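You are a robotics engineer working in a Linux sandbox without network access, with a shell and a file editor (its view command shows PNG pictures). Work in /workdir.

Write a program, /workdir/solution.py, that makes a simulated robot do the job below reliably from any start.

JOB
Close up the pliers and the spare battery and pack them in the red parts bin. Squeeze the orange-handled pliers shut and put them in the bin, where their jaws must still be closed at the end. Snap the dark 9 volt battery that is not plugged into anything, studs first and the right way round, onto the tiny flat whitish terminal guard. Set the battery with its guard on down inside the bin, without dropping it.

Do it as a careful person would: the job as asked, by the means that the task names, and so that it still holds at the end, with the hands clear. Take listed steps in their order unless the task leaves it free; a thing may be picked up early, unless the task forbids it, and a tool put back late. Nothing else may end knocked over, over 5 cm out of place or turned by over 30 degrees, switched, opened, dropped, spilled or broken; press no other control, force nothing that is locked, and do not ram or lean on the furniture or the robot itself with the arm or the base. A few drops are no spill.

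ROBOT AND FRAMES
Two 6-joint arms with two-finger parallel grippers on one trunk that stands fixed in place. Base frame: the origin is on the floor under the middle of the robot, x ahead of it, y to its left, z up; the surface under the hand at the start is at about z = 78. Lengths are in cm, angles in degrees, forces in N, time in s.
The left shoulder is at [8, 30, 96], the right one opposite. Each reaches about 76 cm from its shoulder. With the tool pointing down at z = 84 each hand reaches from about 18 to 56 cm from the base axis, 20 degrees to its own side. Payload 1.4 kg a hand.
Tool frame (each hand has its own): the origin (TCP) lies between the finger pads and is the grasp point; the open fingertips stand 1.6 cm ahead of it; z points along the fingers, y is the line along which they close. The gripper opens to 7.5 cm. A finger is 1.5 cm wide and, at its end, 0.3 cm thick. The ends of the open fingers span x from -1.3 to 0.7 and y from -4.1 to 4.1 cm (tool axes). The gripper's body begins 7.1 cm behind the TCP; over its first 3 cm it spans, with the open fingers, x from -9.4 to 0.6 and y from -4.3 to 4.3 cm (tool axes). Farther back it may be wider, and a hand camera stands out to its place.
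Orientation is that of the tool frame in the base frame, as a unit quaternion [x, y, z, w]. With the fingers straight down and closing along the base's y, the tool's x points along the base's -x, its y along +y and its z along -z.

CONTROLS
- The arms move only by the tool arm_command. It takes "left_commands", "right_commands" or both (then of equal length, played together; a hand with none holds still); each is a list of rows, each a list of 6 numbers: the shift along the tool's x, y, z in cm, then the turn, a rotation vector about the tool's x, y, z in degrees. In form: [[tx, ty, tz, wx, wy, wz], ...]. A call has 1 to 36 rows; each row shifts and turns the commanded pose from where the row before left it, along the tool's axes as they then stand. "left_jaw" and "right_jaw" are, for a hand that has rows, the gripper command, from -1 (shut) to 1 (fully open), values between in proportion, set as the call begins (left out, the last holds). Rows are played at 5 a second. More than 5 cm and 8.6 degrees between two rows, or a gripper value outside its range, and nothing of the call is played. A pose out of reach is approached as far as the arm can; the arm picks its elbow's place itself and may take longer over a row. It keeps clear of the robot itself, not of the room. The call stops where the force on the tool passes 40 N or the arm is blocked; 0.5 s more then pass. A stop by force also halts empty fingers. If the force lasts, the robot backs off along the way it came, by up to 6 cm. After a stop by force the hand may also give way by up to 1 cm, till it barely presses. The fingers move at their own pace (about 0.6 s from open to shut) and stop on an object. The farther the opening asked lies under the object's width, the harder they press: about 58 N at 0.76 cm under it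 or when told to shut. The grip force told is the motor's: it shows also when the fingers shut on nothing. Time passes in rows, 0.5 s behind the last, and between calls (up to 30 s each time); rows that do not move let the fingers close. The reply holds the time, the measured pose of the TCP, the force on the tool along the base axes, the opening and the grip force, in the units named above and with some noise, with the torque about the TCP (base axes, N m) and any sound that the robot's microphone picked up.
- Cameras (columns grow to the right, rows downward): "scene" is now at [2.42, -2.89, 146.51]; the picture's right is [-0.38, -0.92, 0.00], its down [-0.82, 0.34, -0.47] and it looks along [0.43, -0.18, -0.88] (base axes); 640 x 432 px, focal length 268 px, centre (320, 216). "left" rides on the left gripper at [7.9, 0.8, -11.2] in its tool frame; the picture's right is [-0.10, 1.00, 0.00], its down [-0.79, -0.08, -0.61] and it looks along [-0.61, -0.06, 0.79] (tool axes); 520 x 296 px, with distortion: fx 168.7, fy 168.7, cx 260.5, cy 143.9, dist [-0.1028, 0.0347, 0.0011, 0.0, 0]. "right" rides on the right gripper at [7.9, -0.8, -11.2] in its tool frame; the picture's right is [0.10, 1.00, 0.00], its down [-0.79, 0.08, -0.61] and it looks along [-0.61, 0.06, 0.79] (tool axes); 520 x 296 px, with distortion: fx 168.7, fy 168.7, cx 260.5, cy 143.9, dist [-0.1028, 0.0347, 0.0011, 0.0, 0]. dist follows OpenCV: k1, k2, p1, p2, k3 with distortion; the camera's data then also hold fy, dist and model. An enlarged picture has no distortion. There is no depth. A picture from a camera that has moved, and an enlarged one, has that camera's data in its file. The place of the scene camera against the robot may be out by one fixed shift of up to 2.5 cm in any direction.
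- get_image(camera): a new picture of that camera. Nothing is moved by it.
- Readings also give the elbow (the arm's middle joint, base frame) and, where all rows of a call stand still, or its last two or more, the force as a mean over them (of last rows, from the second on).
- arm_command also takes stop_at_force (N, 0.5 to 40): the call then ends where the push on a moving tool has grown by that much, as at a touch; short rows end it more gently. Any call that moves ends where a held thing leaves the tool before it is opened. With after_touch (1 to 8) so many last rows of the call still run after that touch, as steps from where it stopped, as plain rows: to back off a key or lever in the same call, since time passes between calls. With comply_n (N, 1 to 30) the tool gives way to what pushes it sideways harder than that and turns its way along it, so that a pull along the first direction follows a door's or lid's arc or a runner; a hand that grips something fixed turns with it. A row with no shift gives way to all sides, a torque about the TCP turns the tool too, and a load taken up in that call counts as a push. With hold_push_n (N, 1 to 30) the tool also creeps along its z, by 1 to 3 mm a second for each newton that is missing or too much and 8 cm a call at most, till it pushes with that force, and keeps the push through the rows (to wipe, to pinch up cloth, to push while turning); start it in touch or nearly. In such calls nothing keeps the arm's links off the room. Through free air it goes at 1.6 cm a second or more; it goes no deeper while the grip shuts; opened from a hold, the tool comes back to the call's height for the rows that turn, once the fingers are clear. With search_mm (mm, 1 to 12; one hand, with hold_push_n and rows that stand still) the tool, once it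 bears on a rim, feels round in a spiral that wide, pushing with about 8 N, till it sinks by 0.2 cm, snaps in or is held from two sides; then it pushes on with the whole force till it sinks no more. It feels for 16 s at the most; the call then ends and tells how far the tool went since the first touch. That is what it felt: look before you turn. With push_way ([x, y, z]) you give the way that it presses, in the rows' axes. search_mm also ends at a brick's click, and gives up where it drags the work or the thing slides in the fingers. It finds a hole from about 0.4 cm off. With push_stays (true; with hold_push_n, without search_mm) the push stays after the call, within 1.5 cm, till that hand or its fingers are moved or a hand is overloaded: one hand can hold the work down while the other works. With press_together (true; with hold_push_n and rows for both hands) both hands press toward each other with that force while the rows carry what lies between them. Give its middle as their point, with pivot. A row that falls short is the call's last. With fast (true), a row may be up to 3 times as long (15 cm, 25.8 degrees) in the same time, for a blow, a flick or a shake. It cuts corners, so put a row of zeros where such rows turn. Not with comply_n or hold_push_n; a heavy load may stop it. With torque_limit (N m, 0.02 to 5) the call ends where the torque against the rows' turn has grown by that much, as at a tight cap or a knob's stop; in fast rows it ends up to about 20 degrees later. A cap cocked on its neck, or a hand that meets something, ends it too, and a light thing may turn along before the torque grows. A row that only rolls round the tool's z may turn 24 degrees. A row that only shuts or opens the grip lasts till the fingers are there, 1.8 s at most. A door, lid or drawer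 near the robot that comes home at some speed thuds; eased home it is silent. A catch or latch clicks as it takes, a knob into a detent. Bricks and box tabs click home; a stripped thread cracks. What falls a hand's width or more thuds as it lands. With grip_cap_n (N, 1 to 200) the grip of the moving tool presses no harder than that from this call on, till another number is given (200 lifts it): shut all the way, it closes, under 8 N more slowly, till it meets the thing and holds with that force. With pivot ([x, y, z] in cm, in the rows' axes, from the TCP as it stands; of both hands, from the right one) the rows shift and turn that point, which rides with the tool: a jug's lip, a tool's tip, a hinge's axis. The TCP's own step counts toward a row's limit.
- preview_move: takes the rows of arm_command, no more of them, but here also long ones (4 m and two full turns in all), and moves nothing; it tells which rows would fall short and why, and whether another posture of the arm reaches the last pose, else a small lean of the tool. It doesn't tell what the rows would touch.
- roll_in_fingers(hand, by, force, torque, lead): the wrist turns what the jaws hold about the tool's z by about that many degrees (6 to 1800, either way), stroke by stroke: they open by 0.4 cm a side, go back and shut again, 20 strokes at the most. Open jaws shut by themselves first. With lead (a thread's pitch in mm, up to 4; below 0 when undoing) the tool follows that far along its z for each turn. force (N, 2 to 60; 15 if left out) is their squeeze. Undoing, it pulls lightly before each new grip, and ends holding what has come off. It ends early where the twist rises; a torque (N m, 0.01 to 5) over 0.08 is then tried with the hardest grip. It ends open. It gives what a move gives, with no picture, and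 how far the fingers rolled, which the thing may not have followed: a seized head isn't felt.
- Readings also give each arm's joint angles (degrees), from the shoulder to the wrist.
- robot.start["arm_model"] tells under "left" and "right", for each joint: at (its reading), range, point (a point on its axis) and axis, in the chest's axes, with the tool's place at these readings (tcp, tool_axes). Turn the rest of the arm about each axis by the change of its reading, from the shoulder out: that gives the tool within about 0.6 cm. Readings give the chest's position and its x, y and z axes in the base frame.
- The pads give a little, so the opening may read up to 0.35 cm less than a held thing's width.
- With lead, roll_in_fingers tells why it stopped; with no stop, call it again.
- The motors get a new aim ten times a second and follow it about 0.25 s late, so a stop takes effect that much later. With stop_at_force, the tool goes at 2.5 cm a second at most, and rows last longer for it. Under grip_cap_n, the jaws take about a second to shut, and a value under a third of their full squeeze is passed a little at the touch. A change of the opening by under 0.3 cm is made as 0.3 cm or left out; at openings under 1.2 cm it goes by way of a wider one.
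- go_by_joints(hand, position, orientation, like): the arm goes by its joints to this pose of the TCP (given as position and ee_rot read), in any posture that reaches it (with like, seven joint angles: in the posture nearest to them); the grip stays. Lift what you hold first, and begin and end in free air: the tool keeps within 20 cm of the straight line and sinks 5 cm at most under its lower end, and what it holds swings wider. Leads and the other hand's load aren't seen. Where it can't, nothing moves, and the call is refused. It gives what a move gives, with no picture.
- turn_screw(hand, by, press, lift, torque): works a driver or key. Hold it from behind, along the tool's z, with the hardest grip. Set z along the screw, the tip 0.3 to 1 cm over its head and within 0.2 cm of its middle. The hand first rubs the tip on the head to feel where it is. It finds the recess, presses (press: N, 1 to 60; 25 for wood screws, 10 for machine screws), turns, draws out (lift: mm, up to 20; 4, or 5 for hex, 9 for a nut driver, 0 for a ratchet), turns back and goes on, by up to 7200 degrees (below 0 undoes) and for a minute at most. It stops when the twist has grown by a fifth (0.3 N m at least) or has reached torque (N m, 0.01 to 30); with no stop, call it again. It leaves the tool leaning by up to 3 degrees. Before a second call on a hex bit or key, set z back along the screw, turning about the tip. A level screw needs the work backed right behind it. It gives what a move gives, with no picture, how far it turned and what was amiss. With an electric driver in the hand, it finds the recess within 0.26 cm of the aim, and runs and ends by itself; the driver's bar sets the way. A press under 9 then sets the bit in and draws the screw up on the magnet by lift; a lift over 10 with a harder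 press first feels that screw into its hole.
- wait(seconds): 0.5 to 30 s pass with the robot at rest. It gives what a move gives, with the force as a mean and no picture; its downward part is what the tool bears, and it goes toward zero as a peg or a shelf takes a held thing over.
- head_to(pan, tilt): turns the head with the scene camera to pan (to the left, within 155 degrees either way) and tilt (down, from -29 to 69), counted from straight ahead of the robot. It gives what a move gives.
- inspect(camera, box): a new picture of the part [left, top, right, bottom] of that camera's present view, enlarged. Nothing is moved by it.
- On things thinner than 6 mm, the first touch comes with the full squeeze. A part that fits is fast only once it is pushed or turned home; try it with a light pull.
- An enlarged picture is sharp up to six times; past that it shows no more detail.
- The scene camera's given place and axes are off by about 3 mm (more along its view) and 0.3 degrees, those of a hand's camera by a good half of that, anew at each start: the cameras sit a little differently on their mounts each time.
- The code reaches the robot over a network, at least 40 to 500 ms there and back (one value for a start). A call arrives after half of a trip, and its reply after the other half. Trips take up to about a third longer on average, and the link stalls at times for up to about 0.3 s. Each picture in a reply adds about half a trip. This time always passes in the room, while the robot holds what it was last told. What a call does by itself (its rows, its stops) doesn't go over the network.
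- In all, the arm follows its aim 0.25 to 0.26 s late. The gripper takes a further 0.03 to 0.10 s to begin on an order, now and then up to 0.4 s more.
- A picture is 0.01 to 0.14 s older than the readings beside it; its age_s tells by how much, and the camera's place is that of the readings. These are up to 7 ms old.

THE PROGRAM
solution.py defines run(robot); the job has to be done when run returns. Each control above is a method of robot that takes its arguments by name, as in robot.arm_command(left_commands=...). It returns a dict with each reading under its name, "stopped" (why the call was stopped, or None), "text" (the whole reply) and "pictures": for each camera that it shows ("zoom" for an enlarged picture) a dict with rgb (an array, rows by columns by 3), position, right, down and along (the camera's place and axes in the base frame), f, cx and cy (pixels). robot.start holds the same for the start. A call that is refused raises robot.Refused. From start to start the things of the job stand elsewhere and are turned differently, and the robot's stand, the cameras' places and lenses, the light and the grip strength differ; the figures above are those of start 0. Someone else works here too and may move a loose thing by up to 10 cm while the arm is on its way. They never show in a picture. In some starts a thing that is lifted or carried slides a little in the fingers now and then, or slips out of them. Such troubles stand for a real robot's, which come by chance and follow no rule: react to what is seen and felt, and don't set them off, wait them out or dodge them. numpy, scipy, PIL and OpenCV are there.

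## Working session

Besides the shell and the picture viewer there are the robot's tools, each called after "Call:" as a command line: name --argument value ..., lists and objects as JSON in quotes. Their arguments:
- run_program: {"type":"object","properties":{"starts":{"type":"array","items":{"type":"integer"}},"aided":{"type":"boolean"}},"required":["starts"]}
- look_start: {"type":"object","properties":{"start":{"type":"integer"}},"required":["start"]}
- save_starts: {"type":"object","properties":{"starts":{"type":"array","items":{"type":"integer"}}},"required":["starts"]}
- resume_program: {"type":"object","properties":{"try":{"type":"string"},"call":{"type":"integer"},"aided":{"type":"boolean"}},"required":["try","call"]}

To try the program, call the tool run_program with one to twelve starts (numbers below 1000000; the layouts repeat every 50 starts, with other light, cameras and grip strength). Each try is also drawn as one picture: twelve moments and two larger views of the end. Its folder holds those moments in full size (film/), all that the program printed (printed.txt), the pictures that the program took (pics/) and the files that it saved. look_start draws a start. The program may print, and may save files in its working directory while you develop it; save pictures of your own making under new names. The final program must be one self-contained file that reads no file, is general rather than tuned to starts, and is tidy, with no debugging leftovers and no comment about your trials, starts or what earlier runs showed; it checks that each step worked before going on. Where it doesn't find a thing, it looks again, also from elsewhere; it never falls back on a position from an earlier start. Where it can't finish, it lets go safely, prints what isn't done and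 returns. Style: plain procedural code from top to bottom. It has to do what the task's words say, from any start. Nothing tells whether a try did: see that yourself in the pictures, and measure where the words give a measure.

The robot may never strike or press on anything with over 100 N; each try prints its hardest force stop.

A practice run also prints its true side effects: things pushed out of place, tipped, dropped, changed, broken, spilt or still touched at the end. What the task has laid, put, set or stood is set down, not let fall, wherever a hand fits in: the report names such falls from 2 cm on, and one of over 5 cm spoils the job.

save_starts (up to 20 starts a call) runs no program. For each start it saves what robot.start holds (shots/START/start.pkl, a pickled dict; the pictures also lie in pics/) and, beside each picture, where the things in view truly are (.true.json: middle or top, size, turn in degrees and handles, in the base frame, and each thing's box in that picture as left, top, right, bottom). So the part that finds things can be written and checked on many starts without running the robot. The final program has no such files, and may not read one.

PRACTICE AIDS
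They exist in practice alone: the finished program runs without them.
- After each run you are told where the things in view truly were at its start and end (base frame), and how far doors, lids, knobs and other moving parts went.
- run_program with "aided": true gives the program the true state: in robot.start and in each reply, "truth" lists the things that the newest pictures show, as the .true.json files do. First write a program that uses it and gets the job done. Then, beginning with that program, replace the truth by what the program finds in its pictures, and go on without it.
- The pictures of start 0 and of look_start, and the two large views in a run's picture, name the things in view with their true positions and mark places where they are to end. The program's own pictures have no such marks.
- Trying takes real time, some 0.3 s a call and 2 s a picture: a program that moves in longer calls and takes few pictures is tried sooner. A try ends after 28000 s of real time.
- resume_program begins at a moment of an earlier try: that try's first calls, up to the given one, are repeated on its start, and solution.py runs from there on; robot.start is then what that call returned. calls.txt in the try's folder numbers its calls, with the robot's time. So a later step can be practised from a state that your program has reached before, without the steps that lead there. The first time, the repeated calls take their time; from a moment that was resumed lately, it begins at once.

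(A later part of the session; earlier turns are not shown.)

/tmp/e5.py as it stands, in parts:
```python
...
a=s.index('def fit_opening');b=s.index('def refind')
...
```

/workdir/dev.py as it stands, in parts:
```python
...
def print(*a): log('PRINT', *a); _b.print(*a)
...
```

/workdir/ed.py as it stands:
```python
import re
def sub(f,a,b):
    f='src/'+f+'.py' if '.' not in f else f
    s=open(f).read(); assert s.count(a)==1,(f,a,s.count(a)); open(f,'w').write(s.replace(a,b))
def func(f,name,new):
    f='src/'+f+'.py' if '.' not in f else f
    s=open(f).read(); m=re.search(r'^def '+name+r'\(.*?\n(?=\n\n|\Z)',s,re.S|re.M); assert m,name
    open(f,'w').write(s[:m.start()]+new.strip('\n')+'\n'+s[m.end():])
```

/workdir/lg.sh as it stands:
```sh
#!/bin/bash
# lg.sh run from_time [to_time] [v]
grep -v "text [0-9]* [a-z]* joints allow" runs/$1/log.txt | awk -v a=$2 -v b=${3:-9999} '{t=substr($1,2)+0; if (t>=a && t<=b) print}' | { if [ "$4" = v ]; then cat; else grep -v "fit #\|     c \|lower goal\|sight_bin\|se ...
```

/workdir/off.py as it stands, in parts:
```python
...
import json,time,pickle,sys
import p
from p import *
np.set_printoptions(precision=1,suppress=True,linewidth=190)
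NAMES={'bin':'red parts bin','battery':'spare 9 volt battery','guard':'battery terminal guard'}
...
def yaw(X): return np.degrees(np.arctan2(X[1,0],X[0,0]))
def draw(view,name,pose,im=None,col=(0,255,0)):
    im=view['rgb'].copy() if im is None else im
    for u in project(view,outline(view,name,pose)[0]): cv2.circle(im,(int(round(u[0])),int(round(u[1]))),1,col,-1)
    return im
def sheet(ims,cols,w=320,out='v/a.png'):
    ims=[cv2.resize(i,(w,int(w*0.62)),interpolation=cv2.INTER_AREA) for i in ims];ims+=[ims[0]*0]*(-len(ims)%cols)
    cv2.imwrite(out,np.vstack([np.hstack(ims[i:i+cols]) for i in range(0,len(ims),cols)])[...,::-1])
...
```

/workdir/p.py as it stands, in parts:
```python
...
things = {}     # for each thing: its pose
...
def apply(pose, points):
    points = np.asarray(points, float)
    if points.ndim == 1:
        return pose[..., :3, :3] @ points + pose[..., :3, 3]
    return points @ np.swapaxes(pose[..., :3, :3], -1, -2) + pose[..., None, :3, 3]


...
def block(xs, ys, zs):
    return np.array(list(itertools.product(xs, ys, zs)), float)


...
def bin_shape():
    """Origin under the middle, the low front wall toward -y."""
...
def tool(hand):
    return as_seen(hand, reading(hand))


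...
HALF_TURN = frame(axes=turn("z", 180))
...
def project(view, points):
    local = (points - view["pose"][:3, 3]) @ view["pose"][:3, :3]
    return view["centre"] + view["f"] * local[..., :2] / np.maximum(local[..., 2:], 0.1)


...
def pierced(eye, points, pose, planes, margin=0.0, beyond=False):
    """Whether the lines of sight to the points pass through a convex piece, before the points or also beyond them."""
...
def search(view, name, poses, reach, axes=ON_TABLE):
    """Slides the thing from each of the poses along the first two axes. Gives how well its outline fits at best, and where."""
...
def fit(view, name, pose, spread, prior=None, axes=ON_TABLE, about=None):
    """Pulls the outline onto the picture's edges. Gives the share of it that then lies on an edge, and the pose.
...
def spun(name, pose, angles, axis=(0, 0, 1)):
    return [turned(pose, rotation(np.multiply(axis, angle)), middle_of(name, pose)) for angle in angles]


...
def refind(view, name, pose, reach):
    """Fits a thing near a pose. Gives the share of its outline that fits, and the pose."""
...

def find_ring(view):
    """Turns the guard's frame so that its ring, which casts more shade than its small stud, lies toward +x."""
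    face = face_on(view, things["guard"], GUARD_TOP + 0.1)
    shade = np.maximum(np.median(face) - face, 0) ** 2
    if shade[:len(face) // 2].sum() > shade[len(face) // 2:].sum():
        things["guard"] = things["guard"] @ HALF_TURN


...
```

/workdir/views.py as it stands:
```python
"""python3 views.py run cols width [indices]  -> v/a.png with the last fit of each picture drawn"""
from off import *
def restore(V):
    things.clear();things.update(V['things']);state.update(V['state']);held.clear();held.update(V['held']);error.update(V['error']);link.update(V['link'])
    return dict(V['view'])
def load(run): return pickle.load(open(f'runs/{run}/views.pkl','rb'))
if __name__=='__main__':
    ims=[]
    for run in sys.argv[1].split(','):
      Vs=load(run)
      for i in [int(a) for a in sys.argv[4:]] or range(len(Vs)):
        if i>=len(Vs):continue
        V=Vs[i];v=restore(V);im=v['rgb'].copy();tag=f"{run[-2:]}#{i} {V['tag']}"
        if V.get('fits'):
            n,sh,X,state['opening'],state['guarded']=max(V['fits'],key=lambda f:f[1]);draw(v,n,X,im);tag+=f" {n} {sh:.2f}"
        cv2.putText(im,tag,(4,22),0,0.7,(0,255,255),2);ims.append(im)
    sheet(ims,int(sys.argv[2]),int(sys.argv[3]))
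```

View /workdir/v/a.png

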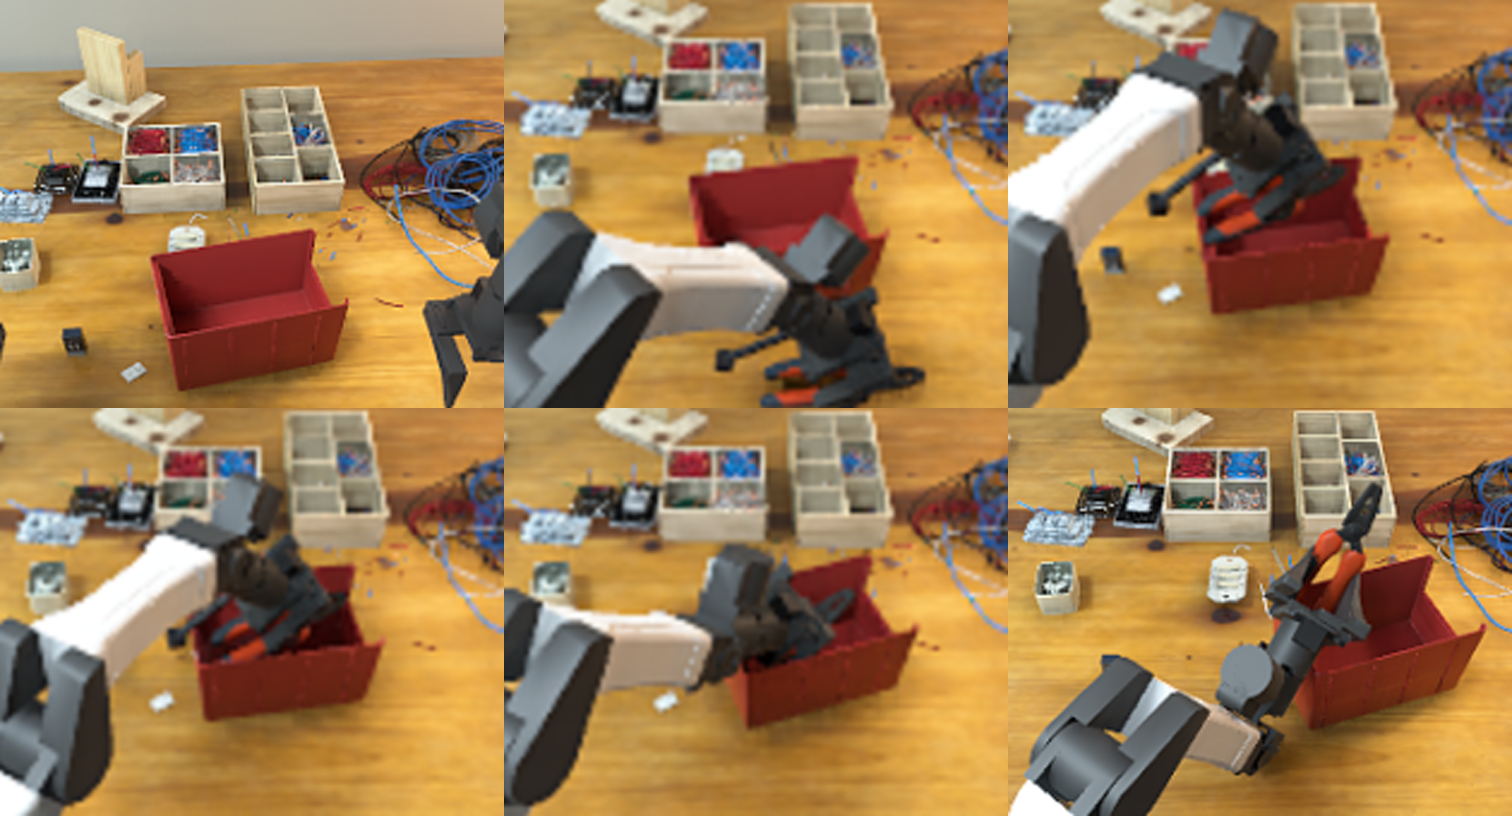

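```bash
cd /workdir && for d in runs/029_* runs/031_* runs/033_* runs/034_*; do grep "find -> bin" $d/log.txt | awk -v d=$d '{for(i=1;i<=NF;i++){if($i~/^y-?[0-9]/){y[++n]=substr($i,2)}}; dd=y[1]-y[2]; while(dd>180)dd-=360; while(dd<-180)dd+=360; if (dd>20||dd<-20) print d,$0; n=0}' | head -2; done; ./lg.sh 034_start29 0 25 v | grep "bin" | cut -c1-200
cat > t67.py <<'EOF'
from views import *
import glob
np.set_printoptions(precision=2)
for d in sorted(glob.glob('runs/029_start*')+glob.glob('runs/031_start*')+glob.glob('runs/033_start*')+glob.glob('runs/034_start*'))[int(sys.argv[1])::2]:
    Vs=load(d[5:]);line=d[5:];seen=set()
    Y=Vs[0]['T'][NAMES['bin']]['yaw']
    for i,V in enumerate(Vs[:16]):
        F=V.get('fits',[])
        if not F or F[0][0]!='bin' or V['tag'] in seen: continue
        seen.add(V['tag']);v=restore(V);X=max(F,key=lambda f:f[1])[2];things.clear()
        if abs((yaw(X)-Y+180)%360-180)>90: X=X@HALF_TURN
        r=[]
        for P in (X,X@HALF_TURN):
            if V['tag']=='scene': r.append(refind(v,'bin',P,2.5)[0])
            else:
                Q=search(v,'bin',spun('bin',P,np.arange(-2,3)*2),4)[1]
                for _ in range(2): s,Q=fit(v,'bin',Q,6*np.array((0.3,0.3,0.2,0.6,0.6,0.6)),P,about=tool(V['tag'])[:3,3])
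                r.append(s)
        line+=f"  {V['tag']} {r[0]:.2f}/{r[1]:.2f}"
    print(line,flush=True)
EOF
python3 t67.py 0 > /tmp/a0 & python3 t67.py 1 > /tmp/a1; wait; cat /tmp/a0 /tmp/a1 | sort
```

```text
runs/029_start5 [430] find -> bin [61.38 -6.03 78.  ] y-171.5 t0.0 open 0 head -0.92 TRUE [59.8, -5.1, 84.2] y9.0 t0
runs/034_start29 [10] find -> bin [60.43 -5.25 78.  ] y-170.4 t0.0 share 0.93 open 30 head -0.94 TRUE [59.1, -4.3, 84.2] y10.0 t0
[10] find -> bin [60.43 -5.25 78. ] y-170.4 t0.0 share 0.93 open 30 head -0.94 TRUE [59.1, -4.3, 84.2] y10.0 t0
[10] fit #6 left bin 0.95 moved [-0.68 0.71 -0.02] [ 1.32 -1.04 -2.56]
[10] fit #6 left bin 0.95 moved [-0. -0. 0.] [-0. -0. -0.01]
[10] sight_bin -> left True err [ 1.83 -0.25 -0.5 ] [-1.29 1.08 -1.02]
[10] fit #7 right bin 0.91 moved [ 2.1 1.36 -2.1 ] [-3.82 -0.08 -0.35]
[10] fit #7 right bin 0.91 moved [-0. -0. 0.] [ 0. 0.01 -0. ]
[10] sight_bin -> right True err [ 1.13 -0.4 -0.04] [3.82 0.07 0.35]
029_start0  scene 0.89/0.84  left 1.00/1.00  right 1.00/0.92
029_start1  scene 0.99/0.80  left 0.99/0.99  right 0.98/0.99
029_start12  scene 1.00/0.88  left 1.00/1.00  right 0.92/0.96
029_start14  scene 0.89/0.83  left 0.93/1.00  right 1.00/0.87
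029_start22  scene 0.89/0.82  left 1.00/1.00  right 1.00/0.92
029_start31  scene 0.98/0.85  left 0.88/0.91  right 1.00/1.00
029_start5  scene 0.91/0.93  left 0.94/0.96  right 1.00/0.95
029_start8  scene 0.91/0.82  left 0.99/0.99  right 1.00/0.94
031_start10  scene 0.89/0.83  left 0.96/0.96  right 1.00/0.89
031_start11  scene 0.90/0.84  left 0.95/0.92  right 1.00/0.83
031_start13  scene 0.89/0.88  left 1.00/1.00  right 1.00/0.86
031_start15  scene 0.89/0.82  left 0.99/0.99  right 1.00/1.00
031_start16  scene 0.89/0.84  left 1.00/1.00  right 1.00/0.91
031_start17  scene 0.89/0.82  left 0.94/0.99  right 1.00/0.92
031_start18  scene 0.92/0.81  left 1.00/1.00  right 1.00/0.93
031_start2  scene 0.90/0.83  left 1.00/1.00  right 1.00/0.94
031_start3  scene 0.90/0.91  left 0.94/0.94  right 0.99/0.88
031_start4  scene 0.91/0.93  left 0.96/0.98  right 1.00/0.85
031_start7  scene 0.89/0.83  left 0.99/0.99  right 1.00/0.91
031_start9  scene 0.89/0.83  left 0.88/0.99  right 1.00/0.93
033_start19  scene 0.89/0.84  left 1.00/1.00  right 1.00/0.93
033_start20  scene 1.00/0.88  left 1.00/1.00  right 0.91/0.92
033_start21  scene 0.89/0.82  left 0.93/0.98  right 1.00/0.94
033_start23  scene 0.93/0.83  left 0.91/0.95  right 1.00/0.88
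033_start24  scene 0.90/0.92  left 0.92/0.99  right 1.00/0.84
033_start25  scene 0.89/0.82  left 1.00/0.94  right 0.89/0.97
033_start26  scene 0.93/0.83  left 0.93/0.94  right 1.00/0.90
033_start27  scene 0.89/0.82  left 0.95/1.00  right 1.00/0.93
033_start28  scene 0.89/0.82  left 1.00/0.98  right 0.89/0.95
033_start4  scene 0.91/0.93  left 0.98/0.98  right 1.00/0.85
033_start52  scene 0.91/0.82  left 1.00/1.00  right 1.00/0.95
033_start6  scene 0.99/0.80  left 0.98/0.84  right 0.91/0.99
034_start29  scene 0.91/0.93  left 0.89/0.95  right 1.00/0.91
034_start30  scene 0.89/0.92  left 0.96/1.00  right 1.00/0.84
034_start32  scene 0.88/0.91  left 0.98/0.99  right 1.00/0.90
034_start33  scene 0.91/0.93  left 0.92/0.95  right 1.00/0.88
034_start34  scene 0.94/0.82  left 0.87/0.84  right 0.93/0.99
034_start35  scene 0.90/0.83  left 0.98/1.00  right 1.00/0.94
034_start36  scene 0.89/0.82  left 0.95/1.00  right 1.00/0.93
034_start37  scene 0.97/0.82  left 0.99/0.98  right 0.93/0.92
034_start38  scene 0.89/0.82  left 1.00/1.00  right 1.00/0.94
034_start39  scene 0.89/0.82  left 1.00/1.00  right 1.00/0.93
034_start61  scene 0.90/0.84  left 0.95/0.92  right 1.00/0.83
034_start70  scene 1.00/0.88  left 0.96/0.97  right 0.91/0.93
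```

```bash
cd /workdir && cat > t68.py <<'EOF'
from views import *
ims=[]
for d in sys.argv[1:]:
    Vs=load(d.replace('_','_start'));seen=set()
    Y=Vs[0]['T'][NAMES['bin']]['yaw']
    for i,V in enumerate(Vs[:16]):
        F=V.get('fits',[])
        if not F or F[0][0]!='bin' or V['tag'] in seen: continue
        seen.add(V['tag']);v=restore(V);X=max(F,key=lambda f:f[1])[2];things.clear()
        if abs((yaw(X)-Y+180)%360-180)>90: X=X@HALF_TURN
        im=None
        for P,col in ((X@HALF_TURN,(0,255,255)),(X,(0,255,0))):
            if V['tag']=='scene': s,Q=refind(v,'bin',P,2.5)
            else:
                Q=search(v,'bin',spun('bin',P,np.arange(-2,3)*2),4)[1]
                for _ in range(2): s,Q=fit(v,'bin',Q,6*np.array((0.3,0.3,0.2,0.6,0.6,0.6)),P,about=tool(V['tag'])[:3,3])
            im=draw(v,'bin',Q,im,col)
        ims.append(im)
sheet(ims,3,620)
EOF
python3 t68.py 034_29 031_4 034_37
```

```text
(no output)
```

View /workdir/v/a.png

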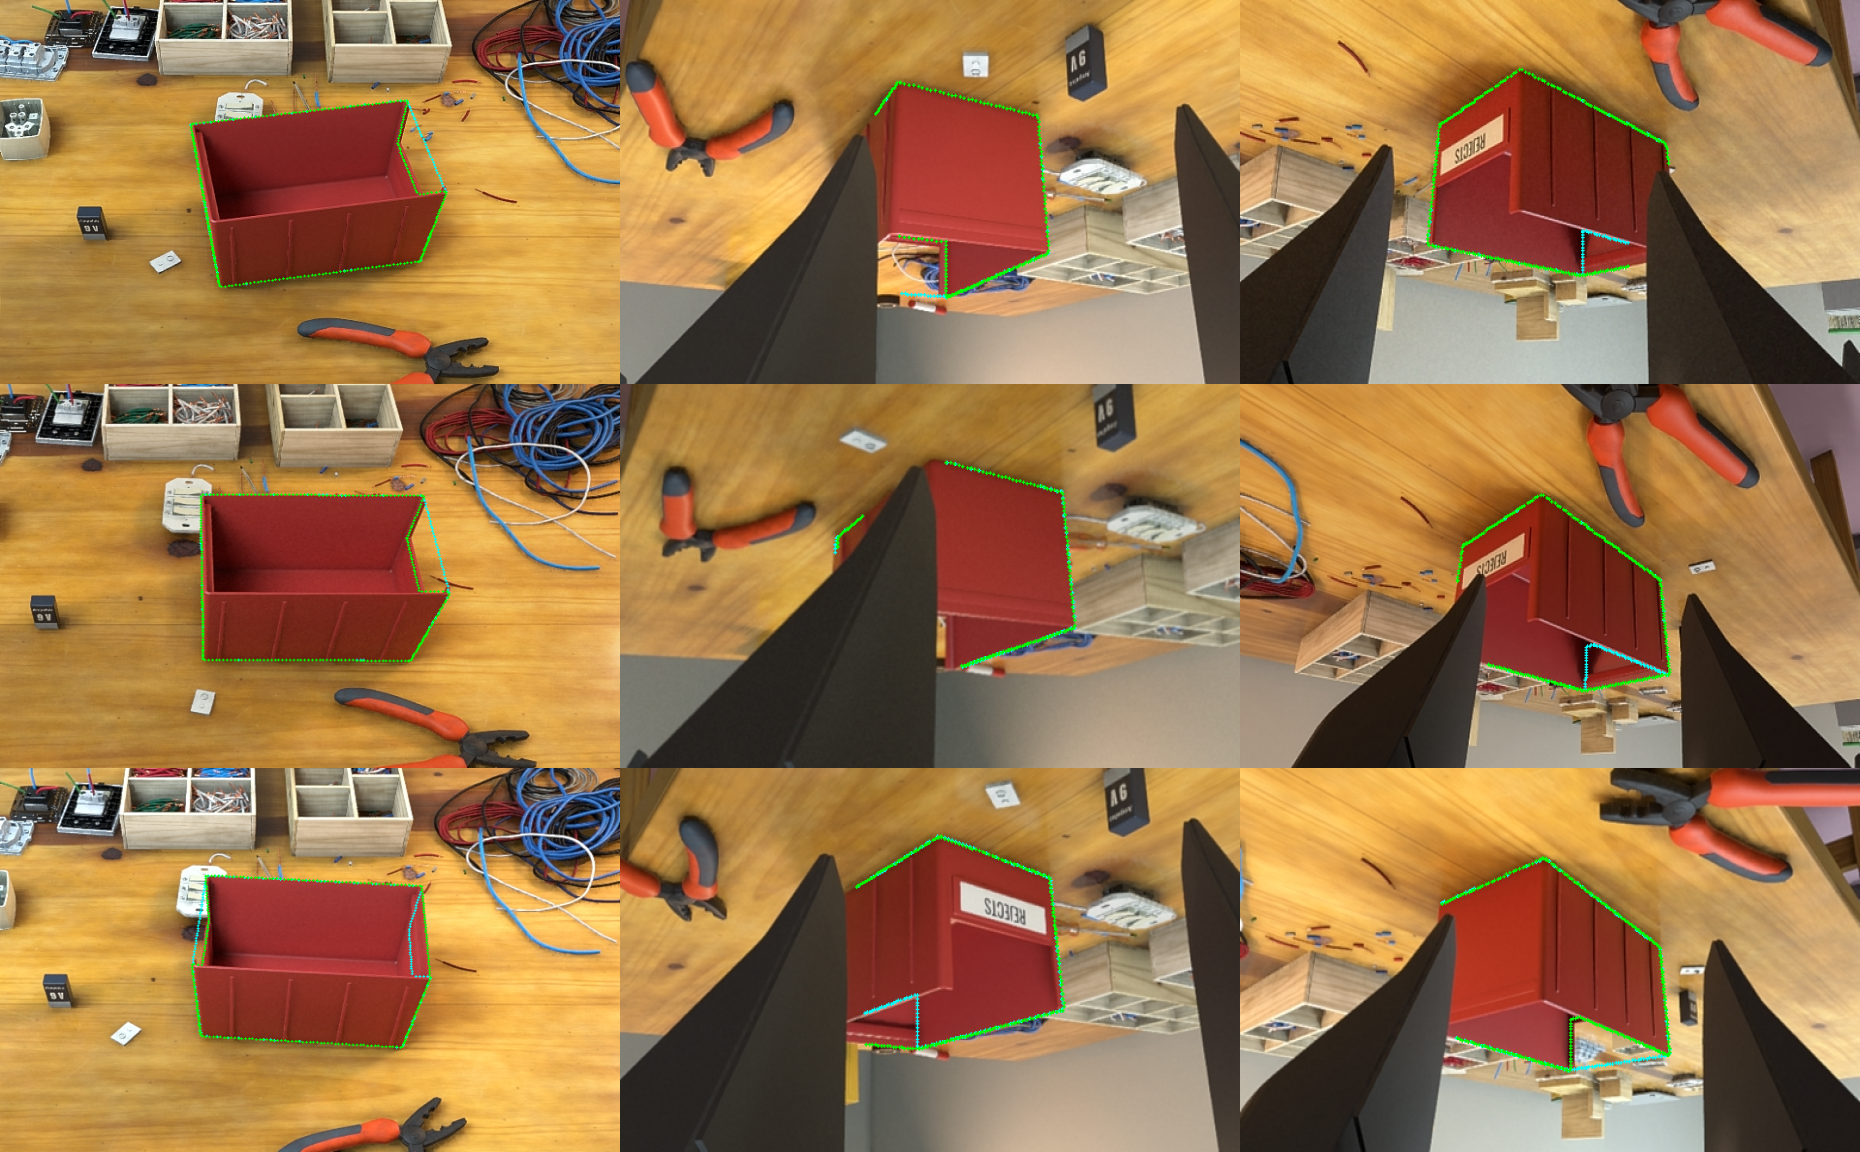

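```bash
cd /workdir && (python3 t29.py 0 40 > /tmp/plan_base.txt 2>&1 &) ; sleep 3; cat > e1.py <<'EOF'
import sys; sys.path.insert(0,'/workdir')
from ed import *
sub('c_sight','''def find_ring(view):''','''def walled(view, pose):
    """How much more the upper part of the bin's end toward +y looks like a wall than that of its other end."""
    ends = block(np.linspace(-6, 6, 13), (-11.55, 11.55), np.linspace(7, 12, 11))
    for place, part in itertools.product((pose, pose @ HALF_TURN), bin_shape()["pieces"][1:]):
        if part is not bin_shape()["pieces"][2]:
            ends = ends[~pierced(view["pose"][:3, 3], apply(pose, ends), place, part["planes"], 0.15, beyond=True)]
    red, green, _ = cv2.remap(view["rgb"], project(view, apply(pose, ends)[None]).astype("f4"), None, cv2.INTER_LINEAR)[0].T
    return np.sign(ends[:, 1]) @ np.where(red > 2.1 * green, 1, -1), len(ends), np.percentile(red / (green + 1.), [5, 25, 50, 75, 95])


def find_ring(view):''')
EOF
python3 e1.py && cat src/*.py > p2.py && sed 's/^import p$/import p2 as p/; s/from p import/from p2 import/' off.py > off2.py && sed 's/from off import/from off2 import/' views.py > views2.py && cat > t69.py <<'EOF'
from views2 import *
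import glob
np.set_printoptions(precision=2)
for d in sorted(glob.glob('runs/029_start*')+glob.glob('runs/031_start*')+glob.glob('runs/033_start*')+glob.glob('runs/034_start*')):
    Vs=load(d[5:]);line=d[5:];seen=set()
    Y=Vs[0]['T'][NAMES['bin']]['yaw']
    for i,V in enumerate(Vs[:16]):
        F=V.get('fits',[])
        if not F or F[0][0]!='bin' or V['tag'] in seen or V['tag']!='scene': continue
        seen.add(V['tag']);v=restore(V);X=max(F,key=lambda f:f[1])[2];things.clear()
        if abs((yaw(X)-Y+180)%360-180)>90: X=X@HALF_TURN
        for P in (X,X@HALF_TURN):
            Q=refind(v,'bin',P,2.5)[1];r=walled(v,Q);line+=f"  {r[0]:.0f}/{r[1]}"
        line+=f" {r[2]}"
    print(line,flush=True)
EOF
python3 t69.py
```

```text
029_start0  158/206  -148/206 [1.36 1.5  2.48 3.41 3.91]
029_start1  223/227  -213/227 [1.35 1.45 2.74 3.02 3.24]
029_start12  121/121  -121/121 [2.84 2.96 3.11 3.25 3.34]
029_start14  165/199  -161/199 [1.3  1.39 2.52 3.21 3.7 ]
029_start22  158/208  -156/208 [1.34 1.47 2.62 3.35 3.66]
029_start31  122/122  -122/122 [2.82 3.26 3.82 4.33 7.42]
029_start5  85/119  -83/119 [1.31 1.36 1.42 1.49 2.67]
029_start8  195/217  -187/217 [1.4  1.58 2.75 3.35 4.08]
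031_start10  169/199  -155/199 [1.32 1.42 2.54 3.36 3.83]
031_start11  117/151  -115/151 [1.25 1.29 1.41 2.44 3.06]
031_start13  75/121  -67/121 [1.36 1.4  1.48 1.58 3.19]
031_start15  150/192  -136/192 [1.34 1.47 1.92 3.08 3.57]
031_start16  176/216  -158/216 [1.33 1.46 2.58 3.29 3.56]
031_start17  158/196  -142/196 [1.31 1.43 2.17 3.2  3.55]
031_start18  189/217  -187/217 [1.33 1.49 2.55 3.04 3.53]
031_start2  181/217  -175/217 [1.34 1.49 2.68 3.32 3.64]
031_start3  81/119  -75/119 [1.3  1.34 1.4  1.5  3.08]
031_start4  86/118  -84/118 [1.33 1.38 1.46 1.53 2.64]
031_start7  146/188  -134/188 [1.35 1.45 1.88 3.04 3.59]
031_start9  145/185  -135/185 [1.35 1.45 1.71 2.81 3.45]
033_start19  127/165  -133/173 [1.27 1.33 1.45 2.51 3.16]
033_start20  121/121  -121/121 [2.92 2.98 3.11 3.28 3.4 ]
033_start21  162/208  -158/208 [1.28 1.41 2.53 3.22 3.53]
033_start23  175/211  -173/211 [1.42 1.57 2.79 3.61 4.02]
033_start24  82/120  -76/120 [1.28 1.31 1.38 1.47 3.09]
033_start25  173/209  -171/209 [1.34 1.43 2.26 3.   3.16]
033_start26  174/208  -172/208 [1.34 1.48 2.63 3.26 3.75]
033_start27  175/219  -173/219 [1.33 1.47 2.72 3.26 3.66]
033_start28  171/199  -171/199 [1.31 1.37 2.18 3.02 3.23]
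033_start4  86/118  -86/118 [1.33 1.38 1.46 1.54 2.6 ]
033_start52  176/216  -176/216 [1.37 1.53 2.7  3.33 3.86]
033_start6  201/203  -201/205 [1.37 1.57 2.83 3.06 3.26]
034_start29  95/119  -93/119 [1.31 1.35 1.39 1.46 2.52]
034_start30  81/119  -76/118 [1.34 1.38 1.46 1.57 3.03]
034_start32  82/126  -68/126 [1.39 1.42 1.48 1.62 3.16]
034_start33  92/120  -90/120 [1.31 1.34 1.41 1.49 2.62]
034_start34  125/125  -125/125 [2.84 3.   3.09 3.16 3.23]
034_start35  187/227  -179/227 [1.41 1.57 2.81 3.46 3.97]
034_start36  175/217  -175/217 [1.34 1.49 2.67 3.29 3.74]
034_start37  183/197  -172/198 [0.99 1.45 2.69 2.9  3.19]
034_start38  169/205  -159/205 [1.31 1.43 2.51 3.22 3.5 ]
034_start39  179/219  -173/219 [1.33 1.47 2.69 3.24 3.64]
034_start61  134/168  -130/168 [1.37 1.42 1.59 2.99 3.66]
034_start70  121/121  -121/121 [2.85 3.02 3.11 3.25 3.34]
```

```bash
cd /workdir && cat > t70.py <<'EOF'
from views2 import *
ims=[]
for d,tag in (('034_29','scene'),('034_37','scene'),('034_29','right'),('034_37','left'),('031_4','right'),('033_25','left')):
    Vs=load(d.replace('_','_start'))
    Y=Vs[0]['T'][NAMES['bin']]['yaw']
    for i,V in enumerate(Vs[:16]):
        F=V.get('fits',[])
        if not F or F[0][0]!='bin' or V['tag']!=tag: continue
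        v=restore(V);X=max(F,key=lambda f:f[1])[2];things.clear()
        if abs((yaw(X)-Y+180)%360-180)>90: X=X@HALF_TURN
        if tag=='scene': s,Q=refind(v,'bin',X,2.5)
        else:
            Q=X
            for _ in range(2): s,Q=fit(v,'bin',Q,6*np.array((0.3,0.3,0.2,0.6,0.6,0.6)),X,about=tool(V['tag'])[:3,3])
        c=project(v,apply(Q,(0,-11.5,6)));k=4;h=75
        M=np.array([[k,0,-k*(c[0]-h)],[0,k,-k*(c[1]-h)]]);im=cv2.warpAffine(v['rgb'],M,(2*h*k,2*h*k),flags=cv2.INTER_CUBIC)
        for z,col in ((0,(255,255,255)),(6.15,(0,255,0)),(7.0,(0,255,255))):
            for u in project(v,apply(Q,block(np.linspace(-7.2,7.2,15),(-11.3-0.036*z,),(z,)))): cv2.circle(im,tuple(int(a) for a in M@np.r_[u,1]),2,col,-1)
        ims.append(im);break
cv2.imwrite('v/a.png',np.vstack([np.hstack(ims[:3]),np.hstack(ims[3:])])[...,::-1])
EOF
python3 t70.py
```

```text
(no output)
```

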